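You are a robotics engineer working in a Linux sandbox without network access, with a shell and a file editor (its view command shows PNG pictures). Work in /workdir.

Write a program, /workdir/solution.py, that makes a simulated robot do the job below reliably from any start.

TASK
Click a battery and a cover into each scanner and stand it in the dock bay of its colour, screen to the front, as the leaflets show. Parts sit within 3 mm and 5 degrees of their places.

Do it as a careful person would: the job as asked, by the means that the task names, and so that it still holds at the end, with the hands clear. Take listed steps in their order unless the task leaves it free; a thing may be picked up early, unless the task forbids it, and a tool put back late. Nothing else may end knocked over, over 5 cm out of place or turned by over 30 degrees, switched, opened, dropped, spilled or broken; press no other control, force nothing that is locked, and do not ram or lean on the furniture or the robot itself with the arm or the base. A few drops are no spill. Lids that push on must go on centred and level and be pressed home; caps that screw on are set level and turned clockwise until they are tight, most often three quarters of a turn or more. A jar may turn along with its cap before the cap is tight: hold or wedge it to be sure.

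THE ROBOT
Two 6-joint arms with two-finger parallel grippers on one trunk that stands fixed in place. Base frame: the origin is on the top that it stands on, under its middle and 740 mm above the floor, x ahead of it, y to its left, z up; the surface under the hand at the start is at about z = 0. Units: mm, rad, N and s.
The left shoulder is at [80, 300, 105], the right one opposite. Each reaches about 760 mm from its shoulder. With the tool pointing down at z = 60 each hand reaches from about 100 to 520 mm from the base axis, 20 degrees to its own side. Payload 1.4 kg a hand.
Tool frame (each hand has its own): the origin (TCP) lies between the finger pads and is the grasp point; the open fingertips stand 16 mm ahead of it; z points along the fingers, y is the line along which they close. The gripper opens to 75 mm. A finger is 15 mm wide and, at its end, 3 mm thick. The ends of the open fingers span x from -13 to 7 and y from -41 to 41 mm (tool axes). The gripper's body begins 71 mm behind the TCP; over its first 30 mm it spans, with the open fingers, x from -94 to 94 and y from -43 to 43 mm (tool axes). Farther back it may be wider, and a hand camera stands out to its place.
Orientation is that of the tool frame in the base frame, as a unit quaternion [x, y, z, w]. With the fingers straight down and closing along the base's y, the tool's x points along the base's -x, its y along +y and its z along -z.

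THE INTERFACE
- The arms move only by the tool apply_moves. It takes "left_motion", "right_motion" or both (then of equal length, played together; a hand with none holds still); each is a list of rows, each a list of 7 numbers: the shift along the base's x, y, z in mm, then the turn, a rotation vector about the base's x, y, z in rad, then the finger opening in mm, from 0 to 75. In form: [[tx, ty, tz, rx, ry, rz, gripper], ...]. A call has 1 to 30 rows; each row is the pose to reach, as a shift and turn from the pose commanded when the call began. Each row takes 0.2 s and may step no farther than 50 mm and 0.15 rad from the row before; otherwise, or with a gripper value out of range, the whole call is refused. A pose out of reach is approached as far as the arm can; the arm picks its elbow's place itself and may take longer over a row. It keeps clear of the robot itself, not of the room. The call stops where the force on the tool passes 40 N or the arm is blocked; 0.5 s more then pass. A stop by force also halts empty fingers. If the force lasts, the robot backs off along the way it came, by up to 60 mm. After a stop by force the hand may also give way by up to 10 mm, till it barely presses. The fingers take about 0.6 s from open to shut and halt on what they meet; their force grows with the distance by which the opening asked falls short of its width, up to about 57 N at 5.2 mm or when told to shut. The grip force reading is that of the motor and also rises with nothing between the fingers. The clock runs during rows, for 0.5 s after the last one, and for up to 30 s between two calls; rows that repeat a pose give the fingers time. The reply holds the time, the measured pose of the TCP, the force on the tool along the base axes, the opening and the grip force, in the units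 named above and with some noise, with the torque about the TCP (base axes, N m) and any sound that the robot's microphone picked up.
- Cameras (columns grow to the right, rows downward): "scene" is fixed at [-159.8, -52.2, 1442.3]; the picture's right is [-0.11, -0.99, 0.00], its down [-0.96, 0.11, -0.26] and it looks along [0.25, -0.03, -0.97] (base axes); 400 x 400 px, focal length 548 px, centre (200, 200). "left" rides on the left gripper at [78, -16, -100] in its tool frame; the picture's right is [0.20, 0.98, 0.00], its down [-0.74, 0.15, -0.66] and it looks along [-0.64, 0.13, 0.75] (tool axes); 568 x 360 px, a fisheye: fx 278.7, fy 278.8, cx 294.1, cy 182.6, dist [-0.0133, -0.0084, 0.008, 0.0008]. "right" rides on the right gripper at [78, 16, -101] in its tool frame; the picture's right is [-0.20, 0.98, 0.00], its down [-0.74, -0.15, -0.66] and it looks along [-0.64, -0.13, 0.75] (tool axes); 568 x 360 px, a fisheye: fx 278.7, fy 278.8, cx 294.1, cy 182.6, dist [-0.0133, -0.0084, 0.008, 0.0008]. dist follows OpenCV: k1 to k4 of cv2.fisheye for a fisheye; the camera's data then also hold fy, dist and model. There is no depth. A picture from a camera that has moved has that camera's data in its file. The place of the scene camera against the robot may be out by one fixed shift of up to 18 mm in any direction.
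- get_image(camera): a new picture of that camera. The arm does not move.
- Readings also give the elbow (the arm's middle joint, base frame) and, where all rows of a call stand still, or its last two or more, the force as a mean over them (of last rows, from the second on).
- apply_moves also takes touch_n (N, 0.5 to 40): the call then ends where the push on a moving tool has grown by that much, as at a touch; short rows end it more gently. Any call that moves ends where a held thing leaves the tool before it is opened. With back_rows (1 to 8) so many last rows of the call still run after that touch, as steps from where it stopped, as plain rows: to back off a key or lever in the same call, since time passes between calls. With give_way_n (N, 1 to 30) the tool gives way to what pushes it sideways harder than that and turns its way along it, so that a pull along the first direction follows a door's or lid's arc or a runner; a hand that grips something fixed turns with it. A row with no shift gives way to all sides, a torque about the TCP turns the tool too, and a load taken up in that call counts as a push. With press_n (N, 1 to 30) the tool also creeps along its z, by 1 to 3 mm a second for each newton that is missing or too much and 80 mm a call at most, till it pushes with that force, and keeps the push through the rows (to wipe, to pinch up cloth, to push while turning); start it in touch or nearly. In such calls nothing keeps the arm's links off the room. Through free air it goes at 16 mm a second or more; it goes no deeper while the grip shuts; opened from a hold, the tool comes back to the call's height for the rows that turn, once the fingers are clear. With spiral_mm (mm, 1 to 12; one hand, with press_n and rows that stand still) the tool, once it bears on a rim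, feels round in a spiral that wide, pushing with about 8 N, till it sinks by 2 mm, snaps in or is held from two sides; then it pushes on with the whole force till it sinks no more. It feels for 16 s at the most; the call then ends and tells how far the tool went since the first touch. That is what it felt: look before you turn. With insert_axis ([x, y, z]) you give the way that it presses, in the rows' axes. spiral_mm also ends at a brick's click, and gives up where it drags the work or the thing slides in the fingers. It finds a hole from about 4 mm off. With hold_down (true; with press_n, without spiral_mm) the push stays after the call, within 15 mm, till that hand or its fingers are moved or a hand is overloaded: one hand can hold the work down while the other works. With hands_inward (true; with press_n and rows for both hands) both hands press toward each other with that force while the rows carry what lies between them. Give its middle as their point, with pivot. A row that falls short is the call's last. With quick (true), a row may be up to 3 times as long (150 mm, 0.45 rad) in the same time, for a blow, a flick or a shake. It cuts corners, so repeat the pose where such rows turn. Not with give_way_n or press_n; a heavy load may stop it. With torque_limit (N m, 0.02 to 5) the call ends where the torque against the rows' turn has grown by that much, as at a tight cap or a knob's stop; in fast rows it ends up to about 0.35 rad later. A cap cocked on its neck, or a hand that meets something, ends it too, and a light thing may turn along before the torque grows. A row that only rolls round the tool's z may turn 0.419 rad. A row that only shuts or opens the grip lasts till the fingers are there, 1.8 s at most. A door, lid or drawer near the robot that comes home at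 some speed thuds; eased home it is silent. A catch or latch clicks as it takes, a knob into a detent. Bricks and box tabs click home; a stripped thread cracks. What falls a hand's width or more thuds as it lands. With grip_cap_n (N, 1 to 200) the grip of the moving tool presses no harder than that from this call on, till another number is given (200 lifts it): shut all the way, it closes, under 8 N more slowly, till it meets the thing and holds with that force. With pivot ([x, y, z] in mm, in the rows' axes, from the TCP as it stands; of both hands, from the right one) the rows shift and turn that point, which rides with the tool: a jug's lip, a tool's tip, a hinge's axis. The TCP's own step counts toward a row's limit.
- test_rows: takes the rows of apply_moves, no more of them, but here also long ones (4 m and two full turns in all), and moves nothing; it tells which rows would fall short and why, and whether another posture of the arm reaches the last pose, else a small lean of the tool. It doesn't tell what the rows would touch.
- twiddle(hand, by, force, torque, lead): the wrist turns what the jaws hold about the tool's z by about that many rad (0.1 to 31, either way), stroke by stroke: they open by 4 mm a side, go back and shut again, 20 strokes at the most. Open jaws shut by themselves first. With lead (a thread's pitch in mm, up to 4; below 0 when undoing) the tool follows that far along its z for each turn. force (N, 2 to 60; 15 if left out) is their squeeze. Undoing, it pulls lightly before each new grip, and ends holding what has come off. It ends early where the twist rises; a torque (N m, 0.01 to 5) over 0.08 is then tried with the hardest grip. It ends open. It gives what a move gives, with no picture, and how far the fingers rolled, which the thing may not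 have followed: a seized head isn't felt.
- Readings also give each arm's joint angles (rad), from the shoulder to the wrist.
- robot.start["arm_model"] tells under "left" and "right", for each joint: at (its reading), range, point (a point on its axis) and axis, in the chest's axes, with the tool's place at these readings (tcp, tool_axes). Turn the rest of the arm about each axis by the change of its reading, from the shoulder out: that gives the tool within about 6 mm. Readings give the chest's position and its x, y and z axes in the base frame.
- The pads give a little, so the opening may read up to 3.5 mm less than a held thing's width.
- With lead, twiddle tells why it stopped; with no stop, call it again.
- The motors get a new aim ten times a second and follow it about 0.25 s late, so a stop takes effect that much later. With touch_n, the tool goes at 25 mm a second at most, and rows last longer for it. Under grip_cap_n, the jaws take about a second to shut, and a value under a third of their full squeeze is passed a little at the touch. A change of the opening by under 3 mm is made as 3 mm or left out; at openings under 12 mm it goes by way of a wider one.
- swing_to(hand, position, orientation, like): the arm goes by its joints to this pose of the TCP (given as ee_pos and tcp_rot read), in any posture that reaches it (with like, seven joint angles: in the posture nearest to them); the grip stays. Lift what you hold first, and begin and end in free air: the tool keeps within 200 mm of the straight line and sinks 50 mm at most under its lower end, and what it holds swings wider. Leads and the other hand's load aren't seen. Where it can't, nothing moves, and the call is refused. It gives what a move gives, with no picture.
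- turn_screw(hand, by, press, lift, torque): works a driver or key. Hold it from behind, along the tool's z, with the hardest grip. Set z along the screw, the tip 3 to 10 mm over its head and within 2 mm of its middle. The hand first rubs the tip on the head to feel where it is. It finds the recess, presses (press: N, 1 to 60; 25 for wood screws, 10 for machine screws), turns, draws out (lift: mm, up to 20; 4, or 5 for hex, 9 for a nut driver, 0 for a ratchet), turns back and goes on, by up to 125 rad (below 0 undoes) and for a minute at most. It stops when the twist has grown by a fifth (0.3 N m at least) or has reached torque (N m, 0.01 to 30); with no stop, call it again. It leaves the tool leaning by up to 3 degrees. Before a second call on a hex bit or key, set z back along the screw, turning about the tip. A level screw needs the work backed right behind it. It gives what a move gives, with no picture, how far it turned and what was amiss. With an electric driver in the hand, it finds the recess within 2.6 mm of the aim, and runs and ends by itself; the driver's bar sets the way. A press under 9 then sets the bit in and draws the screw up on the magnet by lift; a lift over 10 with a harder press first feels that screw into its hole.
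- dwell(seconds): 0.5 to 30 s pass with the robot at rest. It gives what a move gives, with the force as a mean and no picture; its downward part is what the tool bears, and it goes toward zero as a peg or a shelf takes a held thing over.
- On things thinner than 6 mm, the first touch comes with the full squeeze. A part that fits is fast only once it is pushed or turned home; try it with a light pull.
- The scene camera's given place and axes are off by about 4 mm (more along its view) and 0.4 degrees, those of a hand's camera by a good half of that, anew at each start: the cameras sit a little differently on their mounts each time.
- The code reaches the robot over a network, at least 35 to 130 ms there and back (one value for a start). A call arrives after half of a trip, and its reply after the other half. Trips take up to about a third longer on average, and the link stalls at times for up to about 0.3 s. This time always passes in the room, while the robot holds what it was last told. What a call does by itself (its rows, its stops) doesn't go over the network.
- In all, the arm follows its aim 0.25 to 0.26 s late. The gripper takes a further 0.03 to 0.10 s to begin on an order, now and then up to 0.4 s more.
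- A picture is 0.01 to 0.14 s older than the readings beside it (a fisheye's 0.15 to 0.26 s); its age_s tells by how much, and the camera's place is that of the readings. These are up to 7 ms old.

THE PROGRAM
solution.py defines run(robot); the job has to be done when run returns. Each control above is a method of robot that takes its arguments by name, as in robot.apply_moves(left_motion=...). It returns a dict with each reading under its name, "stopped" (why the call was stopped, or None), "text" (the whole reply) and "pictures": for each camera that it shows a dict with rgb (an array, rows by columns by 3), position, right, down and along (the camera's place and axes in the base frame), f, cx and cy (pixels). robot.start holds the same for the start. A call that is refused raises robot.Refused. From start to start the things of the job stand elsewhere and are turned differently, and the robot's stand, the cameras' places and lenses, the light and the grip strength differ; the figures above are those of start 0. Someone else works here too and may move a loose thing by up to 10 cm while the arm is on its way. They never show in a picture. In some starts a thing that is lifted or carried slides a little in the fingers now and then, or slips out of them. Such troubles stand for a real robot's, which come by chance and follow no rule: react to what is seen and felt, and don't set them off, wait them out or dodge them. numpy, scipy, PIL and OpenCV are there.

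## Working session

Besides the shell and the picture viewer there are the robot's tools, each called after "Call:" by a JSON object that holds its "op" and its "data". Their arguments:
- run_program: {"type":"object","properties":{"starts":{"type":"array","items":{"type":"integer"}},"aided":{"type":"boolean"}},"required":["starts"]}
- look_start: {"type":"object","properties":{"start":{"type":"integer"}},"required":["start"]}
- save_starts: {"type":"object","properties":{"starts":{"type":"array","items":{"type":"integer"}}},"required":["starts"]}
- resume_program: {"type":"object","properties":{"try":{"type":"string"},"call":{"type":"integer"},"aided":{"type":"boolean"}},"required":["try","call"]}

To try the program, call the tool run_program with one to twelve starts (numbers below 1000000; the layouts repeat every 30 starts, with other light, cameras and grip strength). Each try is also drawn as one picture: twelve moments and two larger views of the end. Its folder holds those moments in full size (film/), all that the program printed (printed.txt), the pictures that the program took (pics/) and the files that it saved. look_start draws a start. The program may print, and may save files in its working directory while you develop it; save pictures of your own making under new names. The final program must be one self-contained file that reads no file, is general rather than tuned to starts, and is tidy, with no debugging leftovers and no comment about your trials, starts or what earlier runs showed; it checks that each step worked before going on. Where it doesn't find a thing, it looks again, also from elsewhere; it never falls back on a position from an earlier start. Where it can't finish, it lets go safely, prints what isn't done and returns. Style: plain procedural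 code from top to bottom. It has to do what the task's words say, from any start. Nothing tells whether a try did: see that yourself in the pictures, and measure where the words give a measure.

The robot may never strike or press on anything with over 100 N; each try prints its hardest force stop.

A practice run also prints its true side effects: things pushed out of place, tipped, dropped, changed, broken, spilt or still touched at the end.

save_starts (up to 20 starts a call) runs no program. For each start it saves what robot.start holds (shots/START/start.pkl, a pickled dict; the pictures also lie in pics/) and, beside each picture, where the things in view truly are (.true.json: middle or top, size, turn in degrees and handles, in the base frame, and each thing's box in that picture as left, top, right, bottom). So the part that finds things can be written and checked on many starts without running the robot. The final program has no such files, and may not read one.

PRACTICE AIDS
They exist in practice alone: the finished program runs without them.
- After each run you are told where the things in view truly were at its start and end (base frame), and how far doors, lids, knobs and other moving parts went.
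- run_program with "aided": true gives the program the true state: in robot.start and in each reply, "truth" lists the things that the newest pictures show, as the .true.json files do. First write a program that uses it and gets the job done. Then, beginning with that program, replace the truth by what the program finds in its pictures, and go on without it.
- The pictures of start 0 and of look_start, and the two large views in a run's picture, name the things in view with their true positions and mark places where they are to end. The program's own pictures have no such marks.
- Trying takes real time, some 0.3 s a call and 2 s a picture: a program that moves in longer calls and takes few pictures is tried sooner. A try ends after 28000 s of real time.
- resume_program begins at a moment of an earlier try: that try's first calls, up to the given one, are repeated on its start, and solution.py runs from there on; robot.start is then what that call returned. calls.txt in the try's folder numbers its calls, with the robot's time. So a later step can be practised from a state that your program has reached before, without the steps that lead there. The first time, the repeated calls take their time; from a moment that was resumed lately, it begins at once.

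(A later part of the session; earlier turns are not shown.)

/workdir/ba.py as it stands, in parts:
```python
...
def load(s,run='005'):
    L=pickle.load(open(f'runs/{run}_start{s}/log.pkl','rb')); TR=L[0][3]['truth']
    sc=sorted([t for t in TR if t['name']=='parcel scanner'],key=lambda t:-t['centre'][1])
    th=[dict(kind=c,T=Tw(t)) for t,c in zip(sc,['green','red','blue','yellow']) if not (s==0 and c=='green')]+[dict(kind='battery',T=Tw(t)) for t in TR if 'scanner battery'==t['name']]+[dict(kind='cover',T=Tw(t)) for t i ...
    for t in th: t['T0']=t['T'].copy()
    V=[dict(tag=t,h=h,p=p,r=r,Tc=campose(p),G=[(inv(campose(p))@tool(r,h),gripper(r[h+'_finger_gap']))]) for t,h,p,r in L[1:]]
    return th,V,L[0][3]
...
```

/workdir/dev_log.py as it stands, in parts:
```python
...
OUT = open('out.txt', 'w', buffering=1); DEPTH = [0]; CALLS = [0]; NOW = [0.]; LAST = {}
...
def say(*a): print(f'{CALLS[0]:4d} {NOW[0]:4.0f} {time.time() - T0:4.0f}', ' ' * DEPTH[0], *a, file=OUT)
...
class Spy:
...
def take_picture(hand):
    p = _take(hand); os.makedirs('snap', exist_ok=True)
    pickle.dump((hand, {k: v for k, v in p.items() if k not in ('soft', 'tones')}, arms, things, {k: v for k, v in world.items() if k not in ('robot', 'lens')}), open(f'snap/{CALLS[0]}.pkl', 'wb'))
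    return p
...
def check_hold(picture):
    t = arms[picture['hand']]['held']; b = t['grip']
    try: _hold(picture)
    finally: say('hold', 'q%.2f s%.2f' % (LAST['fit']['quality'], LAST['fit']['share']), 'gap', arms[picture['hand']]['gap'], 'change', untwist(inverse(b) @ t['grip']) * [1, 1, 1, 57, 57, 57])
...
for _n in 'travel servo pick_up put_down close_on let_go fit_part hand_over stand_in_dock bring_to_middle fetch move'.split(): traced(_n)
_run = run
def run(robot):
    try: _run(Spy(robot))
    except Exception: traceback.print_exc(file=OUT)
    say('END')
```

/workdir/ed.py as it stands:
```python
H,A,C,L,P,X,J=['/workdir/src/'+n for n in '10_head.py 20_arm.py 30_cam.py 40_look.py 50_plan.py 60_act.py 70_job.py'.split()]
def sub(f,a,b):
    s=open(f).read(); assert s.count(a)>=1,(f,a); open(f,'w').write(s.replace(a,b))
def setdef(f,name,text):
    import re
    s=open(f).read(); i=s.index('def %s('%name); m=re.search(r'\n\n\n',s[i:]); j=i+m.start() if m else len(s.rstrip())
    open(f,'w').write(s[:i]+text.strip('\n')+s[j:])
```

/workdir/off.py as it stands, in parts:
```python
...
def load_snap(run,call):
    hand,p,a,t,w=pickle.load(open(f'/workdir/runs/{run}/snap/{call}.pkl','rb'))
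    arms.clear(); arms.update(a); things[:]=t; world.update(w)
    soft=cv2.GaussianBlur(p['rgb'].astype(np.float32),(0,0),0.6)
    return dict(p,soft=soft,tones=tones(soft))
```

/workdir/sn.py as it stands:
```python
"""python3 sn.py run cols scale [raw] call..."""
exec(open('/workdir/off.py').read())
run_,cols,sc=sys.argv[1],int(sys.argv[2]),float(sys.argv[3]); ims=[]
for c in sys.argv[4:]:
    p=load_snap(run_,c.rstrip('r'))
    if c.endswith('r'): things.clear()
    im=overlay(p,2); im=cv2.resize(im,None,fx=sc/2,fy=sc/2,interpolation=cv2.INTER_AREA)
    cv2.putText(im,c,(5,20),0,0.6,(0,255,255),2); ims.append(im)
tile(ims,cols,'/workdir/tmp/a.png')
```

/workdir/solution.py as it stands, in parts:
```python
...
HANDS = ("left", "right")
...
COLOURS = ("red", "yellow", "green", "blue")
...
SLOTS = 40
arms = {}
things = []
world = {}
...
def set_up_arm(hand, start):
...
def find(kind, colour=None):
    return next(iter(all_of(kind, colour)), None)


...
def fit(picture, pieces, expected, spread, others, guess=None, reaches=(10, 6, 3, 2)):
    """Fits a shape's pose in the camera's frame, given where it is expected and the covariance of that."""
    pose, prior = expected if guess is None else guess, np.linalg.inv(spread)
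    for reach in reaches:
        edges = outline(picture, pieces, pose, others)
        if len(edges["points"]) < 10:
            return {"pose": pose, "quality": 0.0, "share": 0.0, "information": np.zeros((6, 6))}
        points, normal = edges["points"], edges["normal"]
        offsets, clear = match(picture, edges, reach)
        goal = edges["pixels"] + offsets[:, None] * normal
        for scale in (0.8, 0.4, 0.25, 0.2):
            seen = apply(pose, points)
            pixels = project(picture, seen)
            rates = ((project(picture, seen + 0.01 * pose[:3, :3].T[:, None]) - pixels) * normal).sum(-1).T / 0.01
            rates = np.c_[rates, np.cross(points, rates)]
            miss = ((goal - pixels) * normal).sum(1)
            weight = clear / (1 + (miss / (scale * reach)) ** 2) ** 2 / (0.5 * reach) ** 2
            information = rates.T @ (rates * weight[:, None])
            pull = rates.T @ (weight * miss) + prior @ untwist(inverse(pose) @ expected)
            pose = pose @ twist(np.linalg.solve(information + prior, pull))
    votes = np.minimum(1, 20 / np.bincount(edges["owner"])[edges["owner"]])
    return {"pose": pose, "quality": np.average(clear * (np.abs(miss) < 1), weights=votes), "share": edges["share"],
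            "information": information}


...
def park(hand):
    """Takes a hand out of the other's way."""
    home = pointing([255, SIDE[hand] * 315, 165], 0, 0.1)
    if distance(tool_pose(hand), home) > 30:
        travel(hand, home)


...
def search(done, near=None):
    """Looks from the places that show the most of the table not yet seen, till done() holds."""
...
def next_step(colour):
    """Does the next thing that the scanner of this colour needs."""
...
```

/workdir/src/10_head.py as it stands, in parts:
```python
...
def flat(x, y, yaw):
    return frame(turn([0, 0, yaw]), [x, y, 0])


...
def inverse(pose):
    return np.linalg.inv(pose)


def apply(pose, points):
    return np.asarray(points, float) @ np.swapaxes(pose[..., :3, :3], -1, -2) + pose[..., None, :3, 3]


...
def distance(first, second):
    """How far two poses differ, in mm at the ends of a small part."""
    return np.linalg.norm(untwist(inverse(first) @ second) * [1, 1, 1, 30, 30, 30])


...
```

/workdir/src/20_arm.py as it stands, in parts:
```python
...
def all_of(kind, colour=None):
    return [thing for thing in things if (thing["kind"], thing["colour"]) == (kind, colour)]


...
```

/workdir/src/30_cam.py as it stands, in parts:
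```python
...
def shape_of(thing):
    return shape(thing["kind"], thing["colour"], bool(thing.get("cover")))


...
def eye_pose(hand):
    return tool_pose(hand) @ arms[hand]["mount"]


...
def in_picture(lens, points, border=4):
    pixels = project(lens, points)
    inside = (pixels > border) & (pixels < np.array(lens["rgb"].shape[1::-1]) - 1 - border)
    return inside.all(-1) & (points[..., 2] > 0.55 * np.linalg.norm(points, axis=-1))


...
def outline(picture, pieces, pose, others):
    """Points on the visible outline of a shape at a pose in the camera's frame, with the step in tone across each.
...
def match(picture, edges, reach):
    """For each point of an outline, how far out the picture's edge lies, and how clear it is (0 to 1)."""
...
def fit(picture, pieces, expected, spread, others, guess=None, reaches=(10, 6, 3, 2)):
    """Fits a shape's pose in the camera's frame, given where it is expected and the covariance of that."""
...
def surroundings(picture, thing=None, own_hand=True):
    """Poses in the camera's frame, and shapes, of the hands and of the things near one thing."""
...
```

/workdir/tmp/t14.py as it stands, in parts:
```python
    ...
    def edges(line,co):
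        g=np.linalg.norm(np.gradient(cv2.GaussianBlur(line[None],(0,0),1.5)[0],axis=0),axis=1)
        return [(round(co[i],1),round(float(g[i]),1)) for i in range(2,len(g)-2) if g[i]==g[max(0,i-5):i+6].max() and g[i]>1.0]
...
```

View /workdir/tmp/a.png

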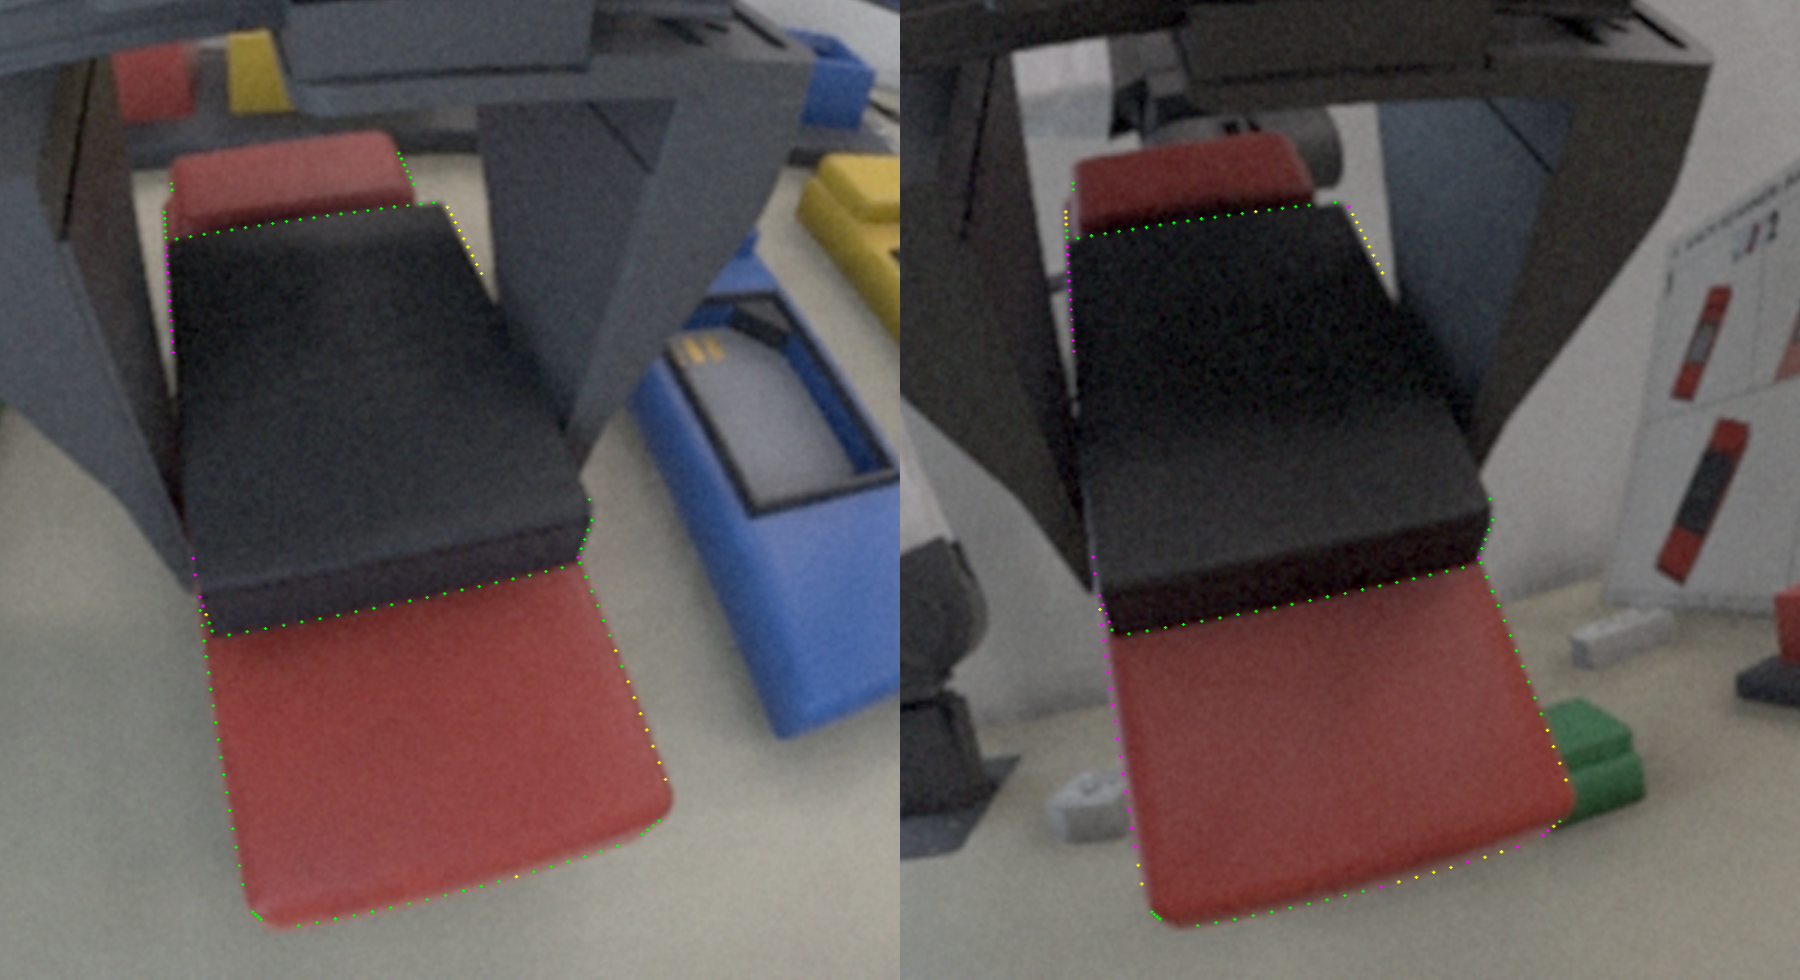

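```bash
cd /workdir && python3 - <<'EOF'
exec(open('/workdir/ed.py').read())
sub(C,'''    return {"pose": pose, "quality": np.average(clear * (np.abs(miss) < 1), weights=votes), "share": edges["share"],
            "information": information}''','''    close = np.abs(miss) < np.maximum(1, 0.65 * picture["f"] / np.linalg.norm(seen, axis=1))
    return {"pose": pose, "quality": np.average(clear * close, weights=votes), "share": edges["share"], "information": information}''')
setdef(J,'run','''
def work():
    for colour in COLOURS:
        while not (find("scanner", colour) or {}).get("docked"):
            next_step(colour)
    for hand in HANDS:
        park(hand)


def run(robot):
    world.update(robot=robot, lens=robot.start["pictures"], spread=np.zeros((30 + 3 * SLOTS,) * 2), looks=0, clicks=0, troubles=0)
    for hand in HANDS:
        set_up_arm(hand, robot.start)
    search(lambda: len(things) >= 13)
    work()
''')
s=open('/workdir/dev_log.py').read()
s=s[:s.index('_run = run')]+'''_run = run
RESUME = None
def resume(robot, name, call):
    hand, p, a, t, w = pickle.load(open(f'/workdir/runs/{name}/snap/{call}.pkl', 'rb'))
    arms.update(a); things[:] = t; world.update(w); CALLS[0] = call
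    world.update(robot=robot, lens={h: p for h in HANDS})
    if arms[hand]['held']: check_hold(take_picture(hand))
    work()
def run(robot):
    try: resume(Spy(robot), *RESUME) if RESUME else _run(Spy(robot))
    except Exception: traceback.print_exc(file=OUT)
    say('END')
'''
open('/workdir/dev_log.py','w').write(s)
EOF
cat > dev.sh <<'EOF'
#!/bin/bash
# dev.sh [run call]
cd /workdir; cat src/*.py dev_log.py > solution.py
[ -n "$1" ] && echo "RESUME = ('$1', $2)" >> solution.py
python3 -c "import ast;ast.parse(open('/workdir/solution.py').read())"
EOF
chmod +x dev.sh; ./dev.sh 012_start7 146; tail -5 runs/012_start7/calls.txt | cut -c1-150
```

```text
143 162.5 s apply_moves
144 164.1 s apply_moves
145 165.8 s apply_moves
146 165.9 s get_image
147 166.2 s test_rows
```

Call:
{"op": "resume_program", "data": {"try": "012_start7", "call": 146, "aided": true}}

```text
start 7: the program ran to its end; ended at 566 s after 379 calls; force stops 0; side effects: scan battery2 is still touched; picture: runs/013_start7/film.png
truly, at the start (base frame, mm): parcel scanner middle [269.0, -10.0, 14.0], turned -81.0 degrees; parcel scanner middle [318.0, -208.0, 14.0], turned -83.0 degrees; parcel scanner middle [274.0, 107.0, 14.0], turned -100.0 degrees; parcel scanner middle [294.0, -109.0, 14.0], turned -84.0 degrees; scanner battery middle [245.0, 188.0, 9.0], turned -87.0 degrees; battery cover middle [216.0, -305.0, 7.0], turned -120.0 degrees; scanner battery middle [162.0, 213.0, 9.0], turned 166.0 degrees; battery cover middle [229.0, -436.0, 7.0], turned -68.0 degrees; scanner battery middle [446.0, 252.0, 9.0], turned 86.0 degrees; battery cover middle [371.0, -323.0, 7.0], turned -108.0 degrees; scanner battery middle [349.0, 304.0, 9.0], turned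 -67.0 degrees; battery cover middle [391.0, -450.0, 7.0], turned -84.0 degrees; leaflet middle [604.0, -297.0, 133.0], turned -90.0 degrees; leaflet middle [612.0, 187.0, 133.0], turned -91.0 degrees; trial parcel middle [795.0, 248.0, 25.0], turned 98.0 degrees; trial parcel middle [803.0, 406.0, 88.0], turned 97.0 degrees
truly, at the end (base frame, mm): parcel scanner middle [460.0, 69.0, 87.0], turned 91.0 degrees; parcel scanner middle [462.0, -19.0, 87.0], turned 89.0 degrees; parcel scanner middle [459.0, -106.0, 87.0], turned 89.0 degrees; parcel scanner middle [294.0, -109.0, 14.0], turned -84.0 degrees; battery cover middle [216.0, -305.0, 7.0], turned -120.0 degrees; battery cover middle [471.0, 69.0, 87.0], turned -89.0 degrees; scanner battery middle [444.0, 252.0, 40.0], turned 86.0 degrees; battery cover middle [473.0, -19.0, 87.0], turned 89.0 degrees; leaflet middle [612.0, 187.0, 133.0], turned -91.0 degrees; leaflet middle [604.0, -297.0, 133.0], turned -90.0 degrees; trial parcel middle [803.0, 406.0, 88.0], turned 97.0 degrees; trial parcel middle [805.0, 408.0, 120.0], turned 81.0 degrees
```

```bash
cd /workdir && grep -v -e ' hold q[01].[06-9]' runs/013_start7/out.txt | cut -c1-165 | awk 'NR<=22 || /STOP|TROUBLE|REFUSED|SOUND|dock|move|fetch|bring|Error|pick_up/' | head -120; tail -25 runs/013_start7/out.txt | cut -c1-165
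```

```text
 147    0  152  stand_in_dock left redscanner[231.  -8.]
 147    0  152   travel right [ 255. -315.  165.]
 149  171  158   travel left [402.  68. 174.] [..]
 153  176  167   look dock[455. -63.] q0.92 s0.65 change [-0.41  2.8   1.61  0.28 -0.2   0.35] REL [  2.1  39.2 -56.4   1.4  -0.7   1. ] F [-4.3  3.  -5.4]
 154  179  169   servo left dock[455. -63.] fn 0.9
 155  179  170    look dock[455. -63.] q0.73 s0.31 change [-0.34  1.27 -0.13  0.09  0.    0.09] REL [-0.7 36.4 -2.1  0.5 -0.2 -0.2] F [-3.6  1.5 -4.4]
 161  185  178    nudge 2.4 -> 0.4 in 6
 162  185  178    look dock[455. -63.] q0.80 s0.28 change [ 0.45  0.76 -0.27  0.03 -0.05  0.08] REL [ 0.2 34.6 -0.4  0.5  0.1  0.1] F [-5.2  4.1 -5.9]
 165  187  182   look dock[455. -63.] q0.81 s0.34 change [ 0.49  0.03  0.48  0.07 -0.04 -0.08] REL [ 0.3 10.2  0.8  0.5  0.2  0.4] F [ 4.8 -3.3 -0.8]
 168  189  186   look dock[455. -63.] q0.82 s0.38 change [ 0.59 -0.19  0.45  0.02 -0.08 -0.05] REL [0.3 1.2 0.9 0.3 0.2 0.3] F [ 5.3 -2.5  1.3]
 170  191  188   look dock[455. -63.] q0.85 s0.38 change [ 0.38 -0.17 -0.02 -0.02 -0.05 -0.01] REL [ 0.4  0.4  1.2 -0.4  0.2 -0.1] F [ 4.1 -2.1  3. ]
 170  191  188   let_go left 67
 173  194  192   look dock[455. -63.] q0.78 s0.30 change [-1.79 -0.25 -2.23 -0.21  0.21  0.18] 
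 173  194  192  bring_to_middle yellowscanner[ 320. -209.]
 173  194  192   move yellowscanner[ 320. -209.] arr arr
 173  194  192    pick_up right yellowscanner[ 320. -209.] way0.4
 173  194  192     travel right [ 307. -210.   61.] [..]
 177  199  196     survey right 11 -> 11 DybCCC
 177  199  196     servo right yellowscanner[ 320. -209.] fn 3
 178  199  197      look yellowscanner[ 320. -209.] q1.00 s1.00 change [ 0.06  0.05  0.02  0.    0.   -0.  ] 
 179  201  198     servo right yellowscanner[ 320. -209.] fn 1.5
 180  201  199      look yellowscanner[ 320. -209.] q0.99 s0.94 change [-0.17 -0.32 -0.13 -0.08 -0.    0.09] 
 196  220  220  fetch battery yellowscanner[261.  -1.]
 196  220  220   pick_up left battery[162. 212.] way0.0
 254  276  291   SOUND heard: snap
 258  281  297  fetch cover yellowscanner[261.  -0.]
 258  281  297   pick_up right cover[ 373. -324.] way0.2
 299  320  350   SOUND heard: snap
 303  325  355  pick_up left yellowscanner[262.  -0.] way0.4
 335  362  402  stand_in_dock right yellowscanner[235.   6.]
 340  372  417   look dock[454. -62.] q0.93 s0.77 change [-0.65  0.88  0.81  0.2   0.42 -0.28] REL [ -2.   40.4 -55.1   0.8   0.9  -1.1] F [-4.3 -3.5 -5.3]
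 341  374  421   servo right dock[454. -62.] fn 0.9
 342  374  421    look dock[455. -62.] q0.88 s0.56 change [-1.17  1.53 -0.42  0.22  0.23 -0.17] REL [-2.1 37.6 -0.6  0.3 -0.1 -0. ] F [-5.2 -2.8 -5.8]
 349  381  432    look dock[455. -62.] q0.86 s0.58 change [-1.9   1.88  2.5   0.45  0.4  -0.07] REL [-0.4 34.1 -0.5  0.8 -0.3 -0.4] F [5.9 5.1 0.9]
 352  384  438   look dock[455. -62.] q0.91 s0.67 change [-1.66 -0.37 -0.23 -0.04  0.23  0.03] REL [-0.5  8.9  1.4  0.8  0.1 -0.9] F [5.5 4.4 0.2]
 355  386  442   look dock[455. -62.] q0.88 s0.71 change [-0.78  0.02 -0.04  0.05  0.18  0.08] REL [ 0.5  0.3  1.5  0.6 -0.2 -0.6] F [ 5.7  3.6 -1.5]
 358  388  447   look dock[455. -62.] q0.90 s0.71 change [-0.55 -0.18 -0.76 -0.08  0.09 -0.08] REL [ 0.6 -0.2  1.7 -0.1 -0.1 -0.2] F [3.8 3.7 3.8]
 362  393  452   look dock[455. -62.] q0.88 s0.59 change [ 0.11 -0.77 -0.82 -0.13  0.03 -0.06] 
 362  393  453  fetch battery greenscanner[274. 107.]
 362  393  453   pick_up left battery[349. 303.] way0.0
 400  431  506   SOUND heard: snap
 404  435  512  fetch cover greenscanner[274. 107.]
 404  435  513   pick_up right cover[ 394. -451.] way0.2
 460  489  593   SOUND heard: snap
 464  494  598  pick_up left greenscanner[275. 108.] way0.4
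 491  529  642  stand_in_dock right greenscanner[231.   5.]
 496  538  658   look dock[454. -62.] q0.95 s0.67 change [ 0.19  1.17 -0.14  0.12  0.1  -0.14] REL [ -2.1  40.9 -56.9   1.3   0.6  -0.9] F [-3.4 -1.7 -4.4]
 497  541  661   servo right dock[454. -62.] fn 0.9
 498  541  662    look dock[454. -62.] q0.90 s0.35 change [ 0.36  1.04  0.05  0.1   0.11 -0.27] REL [ 0.4 36.6  0.5  0.1  0.3 -0. ] F [-4.2 -2.4 -3.7]
 501  543  666    look dock[454. -62.] q0.82 s0.38 change [-0.21  0.03 -0.18 -0.04  0.07 -0.09] REL [ 0.1 34.3  0.4  0.3  0.3 -0.3] F [-2.7 -1.3 -3. ]
 503  545  669   look dock[454. -62.] q0.80 s0.45 change [-0.6   0.34  0.92  0.08  0.13 -0.  ] REL [ 0.  11.6  1.1  0.5 -0.2 -0.4] F [ 4.8  3.4 -0.9]
 506  547  673   look dock[454. -62.] q0.81 s0.50 change [-0.14  0.15  0.77  0.04  0.08 -0.02] REL [-0.5  0.5  1.4  0.5 -0.1 -0.6] F [ 5.2  3.5 -0.4]
 509  549  677   look dock[454. -62.] q0.79 s0.51 change [-0.38  0.53 -0.15  0.04  0.09 -0.02] REL [-0.5 -0.7  1.5 -0.1 -0.  -0.2] F [3.6 1.9 1.4]
 513  554  682   look dock[454. -62.] q0.87 s0.41 change [-0.16 -0.39 -1.43 -0.15 -0.03 -0.02] 
 513  554  682  fetch battery bluescanner[ 295. -110.]
 513  554  682   move battery[446. 251.] arr arr
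 513  554  683    pick_up left battery[446. 251.] way2.2
 525  566  695     TROUBLE the battery is not seen in the fingers
    fetch(needs, scanner)
  File "solution.py", line 1448, in fetch
    move(part, spots, np.hypot(spots[:, 0, 3] - 300, spots[:, 1, 3] - side * 220) / 100 + turned)
  File "solution.py", line 1408, in move
    pick_up(hand, thing, way)
  File "solution.py", line 1305, in pick_up
  File "solution.py", line 1505, in g
    try: return f(*a, **k)
                ~^^^^^^^^^
  File "solution.py", line 1448, in fetch
    move(part, spots, np.hypot(spots[:, 0, 3] - 300, spots[:, 1, 3] - side * 220) / 100 + turned)
    ~~~~^^^^^^^^^^^^^^^^^^^^^^^^^^^^^^^^^^^^^^^^^^^^^^^^^^^^^^^^^^^^^^^^^^^^^^^^^^^^^^^^^^^^^^^^^
  File "solution.py", line 1505, in g
    try: return f(*a, **k)
                ~^^^^^^^^^
  File "solution.py", line 1408, in move
    pick_up(hand, thing, way)
    ~~~~~~~^^^^^^^^^^^^^^^^^^
  File "solution.py", line 1505, in g
    try: return f(*a, **k)
                ~^^^^^^^^^
  File "solution.py", line 1305, in pick_up
    check_hold(take_picture(hand))
    ~~~~~~~~~~^^^^^^^^^^^^^^^^^^^^
  File "solution.py", line 1550, in check_hold
    try: _hold(picture)
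         ~~~~~^^^^^^^^^
  File "solution.py", line 998, in check_hold
    raise Trouble("the %s is not seen in the fingers" % thing["kind"])
<run_path>.Trouble: the battery is not seen in the fingers
 525  566  695  END
```

View /workdir/runs/013_start7/film.png

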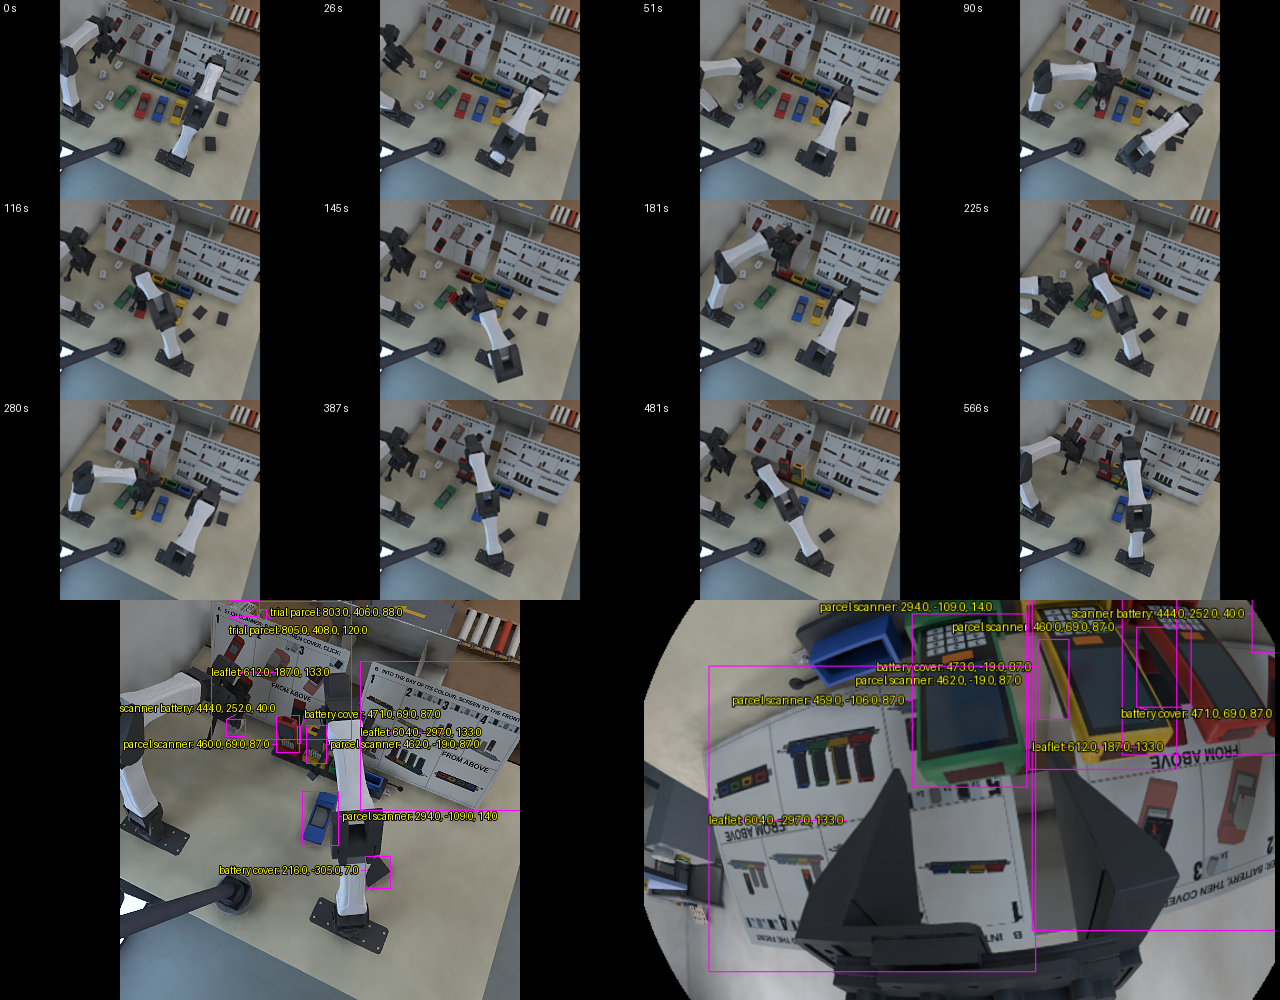

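```bash
cd /workdir && awk '($1>=196 && $1<=256)|| ($1>=513 && $1<=525)' runs/013_start7/out.txt | grep -v "^ *File\|^ *[a-z~^]"| cut -c1-165 | grep -v 'hold q[01].[07-9]'; python3 sn.py 013_start7 2 1.4 522 525 162 173
```

```text
 196  220  219     look yellowscanner[261.  -1.] q1.00 s1.00 change [ 0.76 -1.44  0.85 -0.19  0.08 -0.01] 
 196  220  220  fetch battery yellowscanner[261.  -1.]
 196  220  220   pick_up left battery[162. 212.] way0.0
 196  220  220    travel left [162. 214.  67.] [..]
 200  227  226    survey left 11 -> 11 gDB
 200  227  226    servo left battery[162. 212.] fn 3
 201  227  227     look battery[162. 212.] q0.73 s1.00 change [-0.02  0.02  0.14 -0.    0.02  0.03] 
 203  230  229     nudge 5.0 -> 0.6 in 2
 204  230  229     look battery[161. 212.] q0.68 s1.00 change [-0.25 -0.85 -0.13 -0.06 -0.1   0.06] 
 206  232  231    servo left battery[161. 212.] fn 1.5
 207  232  232     look battery[162. 212.] q0.73 s1.00 change [-1.31 -0.41  0.63 -0.04  0.2   0.06] 
 209  234  233     nudge 3.0 -> 0.5 in 2
 210  234  234     look battery[161. 212.] q0.69 s1.00 change [ 0.08 -0.09  0.14 -0.   -0.01  0.13] 
 210  234  234    close_on left battery[161. 212.] 36
 214  239  239  fit_part left battery[163. 214.] yellowscanner[261.  -1.]
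 214  239  239   travel right [ 255. -315.  165.]
 216  242  243   travel left [259.  -0.  70.] [..]
 219  248  249   servo left yellowscanner[261.  -1.] fn 3
 220  248  249    look yellowscanner[261.  -1.] q1.00 s0.50 change [ 1.57  1.58  2.48  0.18 -0.38 -0.14] REL [-3.8  2.7 29.3  0.4  0.5  0.7] F [-0.5 -0.5  1.3]
 221  249  251    nudge 4.5 -> 1.8 in 1
 222  249  252    look yellowscanner[261.  -1.] q1.00 s0.49 change [ 0.86 -0.35  0.52 -0.08 -0.12 -0.18] REL [ 1.   0.7 29.7 -0.4 -1.   0.2] F [ 2.4 -2.3 -0.2]
 223  251  253   servo left yellowscanner[261.  -1.] fn 0.7
 224  251  254    look yellowscanner[261.  -1.] q0.97 s0.52 change [ 0.87 -1.31  0.41 -0.09 -0.1  -0.23] REL [-1.9  2.3 14.   0.4  0.2  0.4] F [0.2 0.2 0. ]
 230  256  261    nudge 3.0 -> 0.7 in 6
 231  256  262    look yellowscanner[261.  -1.] q1.00 s0.53 change [-0.53  0.98  0.64  0.04 -0.06  0.22] REL [ 0.3 -1.3 12.  -1.1 -0.5  0.1] F [ 1.2 -2.4 -0.7]
 237  262  268    nudge 1.3 -> 0.8 in 6
 238  262  269    look yellowscanner[261.  -1.] q1.00 s0.52 change [ 0.82 -0.87  0.87 -0.08 -0.17  0.02] REL [-1.5  0.9 10.8 -0.3  0.3 -0.1] F [-1.9  2.4 -1.3]
 241  266  272    nudge 1.8 -> 0.5 in 3
 242  266  273    look yellowscanner[261.  -1.] q1.00 s0.53 change [ 0.29  0.05  0.92  0.03 -0.13  0.03] REL [-0.1 -0.5 11.8 -0.6 -0.2 -0.1] F [ 1.7 -1.8 -2.1]
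 245  268  277   look yellowscanner[261.  -1.] q1.00 s0.51 change [ 0.39 -0.04 -0.41 -0.03 -0.03  0.18] REL [-0.  -0.3  8.4 -0.4 -0.4 -0.2] F [ 0.5 -0.6  4.3]
 247  270  279   look yellowscanner[261.  -1.] q0.99 s0.54 change [-0.3   0.22 -0.02  0.01 -0.03  0.01] REL [ 0.  -0.4  6.3 -0.2 -0.3 -0.2] F [-0.8  0.3  5.3]
 249  271  282   look yellowscanner[261.  -1.] q0.99 s0.53 change [ 0.08  0.61  0.56  0.14 -0.11  0.01] REL [ 0.1 -0.4  5.6 -0.1 -0.2 -0.2] F [-0.2  0.9  9.8]
 251  273  285   look yellowscanner[261.  -0.] q0.99 s0.53 change [-0.04 -0.03 -0.06  0.   -0.03 -0.01] REL [ 0.1 -0.4  4.9 -0.2 -0.1 -0.2] F [ 0.3 -0.3 12.9]
 253  275  288   look yellowscanner[261.  -0.] q0.96 s0.53 change [-0.34  0.15 -0.02  0.05 -0.01  0.  ] REL [ 0.  -0.4  4.  -0.2  0.1 -0.2] F [-0.3 -0.6 16.9]
 254  276  291   SOUND heard: snap
 255  276  292   look yellowscanner[261.  -0.] q1.00 s0.54 change [ 0.12  0.05 -0.15  0.03 -0.02 -0.  ] REL [-0.  -0.4  1.3 -0.4  0.3 -0.2] F [-0.6 -0.1 20.2]
 255  276  292   let_go left 46
 513  554  682   look dock[454. -62.] q0.87 s0.41 change [-0.16 -0.39 -1.43 -0.15 -0.03 -0.02] 
 513  554  682  fetch battery bluescanner[ 295. -110.]
 513  554  682   move battery[446. 251.] arr arr
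 513  554  683    pick_up left battery[446. 251.] way2.2
 513  554  683     travel left [440. 252.  69.] [..]
 517  559  687     survey left 7 -> 7 B
 517  559  687     servo left battery[446. 251.] fn 3
 518  559  688      look battery[446. 251.] q0.71 s1.00 change [ 0.04 -0.05  0.11 -0.01 -0.01  0.03] 
 519  562  689     servo left battery[446. 251.] fn 1.5
 520  562  690      look battery[446. 252.] q0.71 s1.00 change [ 0.86 -0.69 -0.3  -0.01 -0.05  0.06] 
 521  563  690      nudge 1.6 -> 1.1 in 1
 522  563  691      look battery[447. 252.] q0.69 s1.00 change [-0.07 -0.45 -0.16  0.01  0.04 -0.04] 
 522  563  691     close_on left battery[447. 252.] 36
 525  566  695     hold q0.55 s0.67 gap 35.0 change [ 0.  0. -0. -0. -0. -0.]
 525  566  695     TROUBLE the battery is not seen in the fingers
 525  566  695  END
```

View /workdir/tmp/a.png

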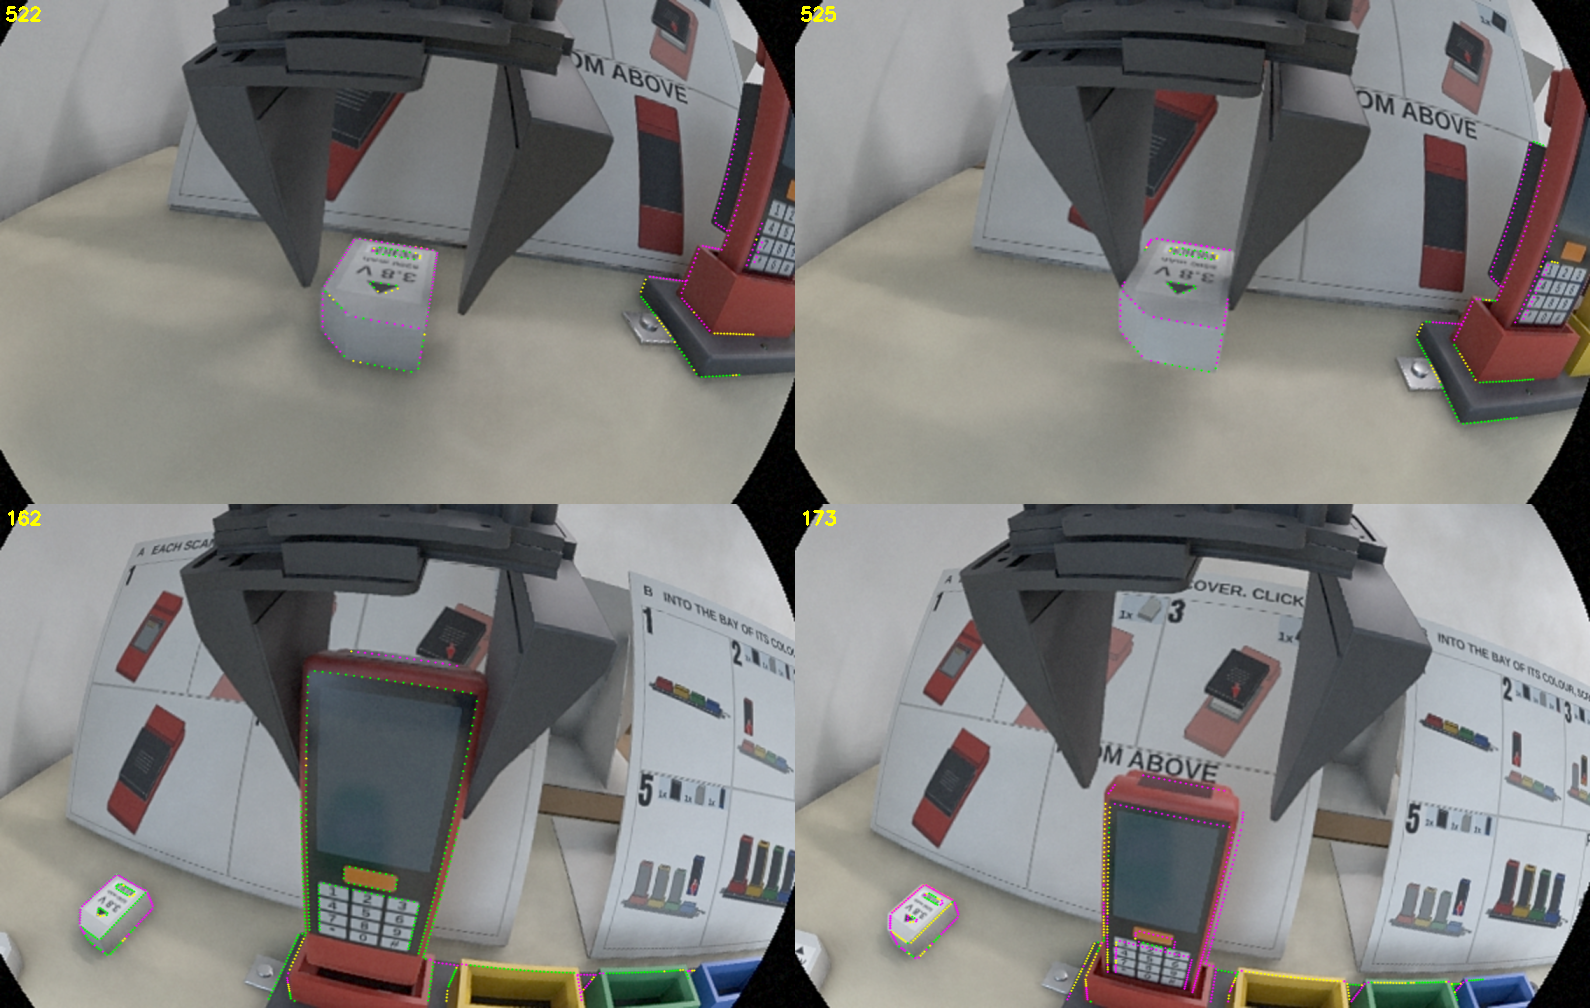

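```bash
cd /workdir && cat > tmp/t17.py <<'EOF'
exec(open('/workdir/off.py').read())
import os
def quals(p,pieces,pose,others):
    o=outline(p,pieces,pose,others)
    if len(o['points'])<10: return None
    off,clear=match(p,o,2); d=np.linalg.norm(apply(pose,o['points']),axis=1)
    ok=clear*(np.abs(off)<np.maximum(1,.65*p['f']/d)); v=np.minimum(1,20/np.bincount(o['owner'])[o['owner']]); size=np.linalg.norm(o['step'],axis=1)
    return [np.average(ok,weights=v*w) for w in (1,np.minimum(size,.7),np.minimum(size,.7)**2)]+[ok[o['owner']==k].mean() if (o['owner']==k).any() else np.nan for k in range(4)]
R={'held':[],'true':[],'flip':[],'shift':[]}
for run_ in ('013_start7','010_start2','012_start7'):
  for c in sorted(int(f[:-4]) for f in os.listdir(f'runs/{run_}/snap'))[::2]:
    p=load_snap(run_,c); h=p['hand']
    for t in all_of('battery'):
        if t['hand'] not in (None,h): continue
        exp=inverse(eye_pose(h))@t['pose']
        if not in_picture(p,exp[:3,3],30) or np.linalg.norm(exp[:3,3])>330: continue
        oth=surroundings(p,t); S=np.diag(np.square([3,3,1.5,.02,.02,.05]))
        for name,g in (('held' if t['hand'] else 'true',np.eye(4)),('flip',flat(0,0,np.pi)),('shift',flat(9,12,.5))):
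            f=fit(p,shape_of(t),exp@g,S,oth)
            q=quals(p,shape_of(t),f['pose'],oth)
            if q and f['share']>.5 and (name!='shift' or distance(f['pose'],exp)>5): R[name].append(q)
for k,v in R.items():
    v=np.array(v); print(k,len(v)); print(np.nanpercentile(v,[0,5,50,95,100],axis=0))
EOF
python3 tmp/t17.py
```

```text
held 22
[[0.69 0.79 0.84 0.5  0.19 1.   0.83]
 [0.71 0.8  0.86 0.56 0.24 1.   0.83]
 [0.74 0.86 0.93 0.81 0.46 1.   0.89]
 [0.79 0.89 0.95 1.   0.6  1.   0.94]
 [0.79 0.9  0.95 1.   0.67 1.   1.  ]]
true 26
[[0.62 0.65 0.68 0.58 0.01 0.74 0.5 ]
 [0.67 0.71 0.71 0.83 0.08 0.76 0.61]
 [0.73 0.79 0.86 1.   0.25 1.   0.93]
 [0.79 0.85 0.91 1.   0.5  1.   1.  ]
 [0.83 0.87 0.91 1.   0.53 1.   1.  ]]
flip 52
[[0.26 0.21 0.17 0.42 0.01 0.   0.  ]
 [0.27 0.24 0.19 0.45 0.06 0.   0.  ]
 [0.33 0.33 0.31 0.77 0.24 0.1  0.08]
 [0.41 0.43 0.48 0.82 0.43 0.24 0.22]
 [0.41 0.47 0.52 0.84 0.49 0.31 0.34]]
shift 52
[[0.05 0.04 0.03 0.03 0.02 0.   0.  ]
 [0.06 0.05 0.04 0.04 0.04 0.   0.  ]
 [0.12 0.11 0.09 0.12 0.14 0.01 0.11]
 [0.2  0.18 0.18 0.24 0.28 0.17 0.22]
 [0.22 0.25 0.28 0.27 0.34 0.4  0.4 ]]
```

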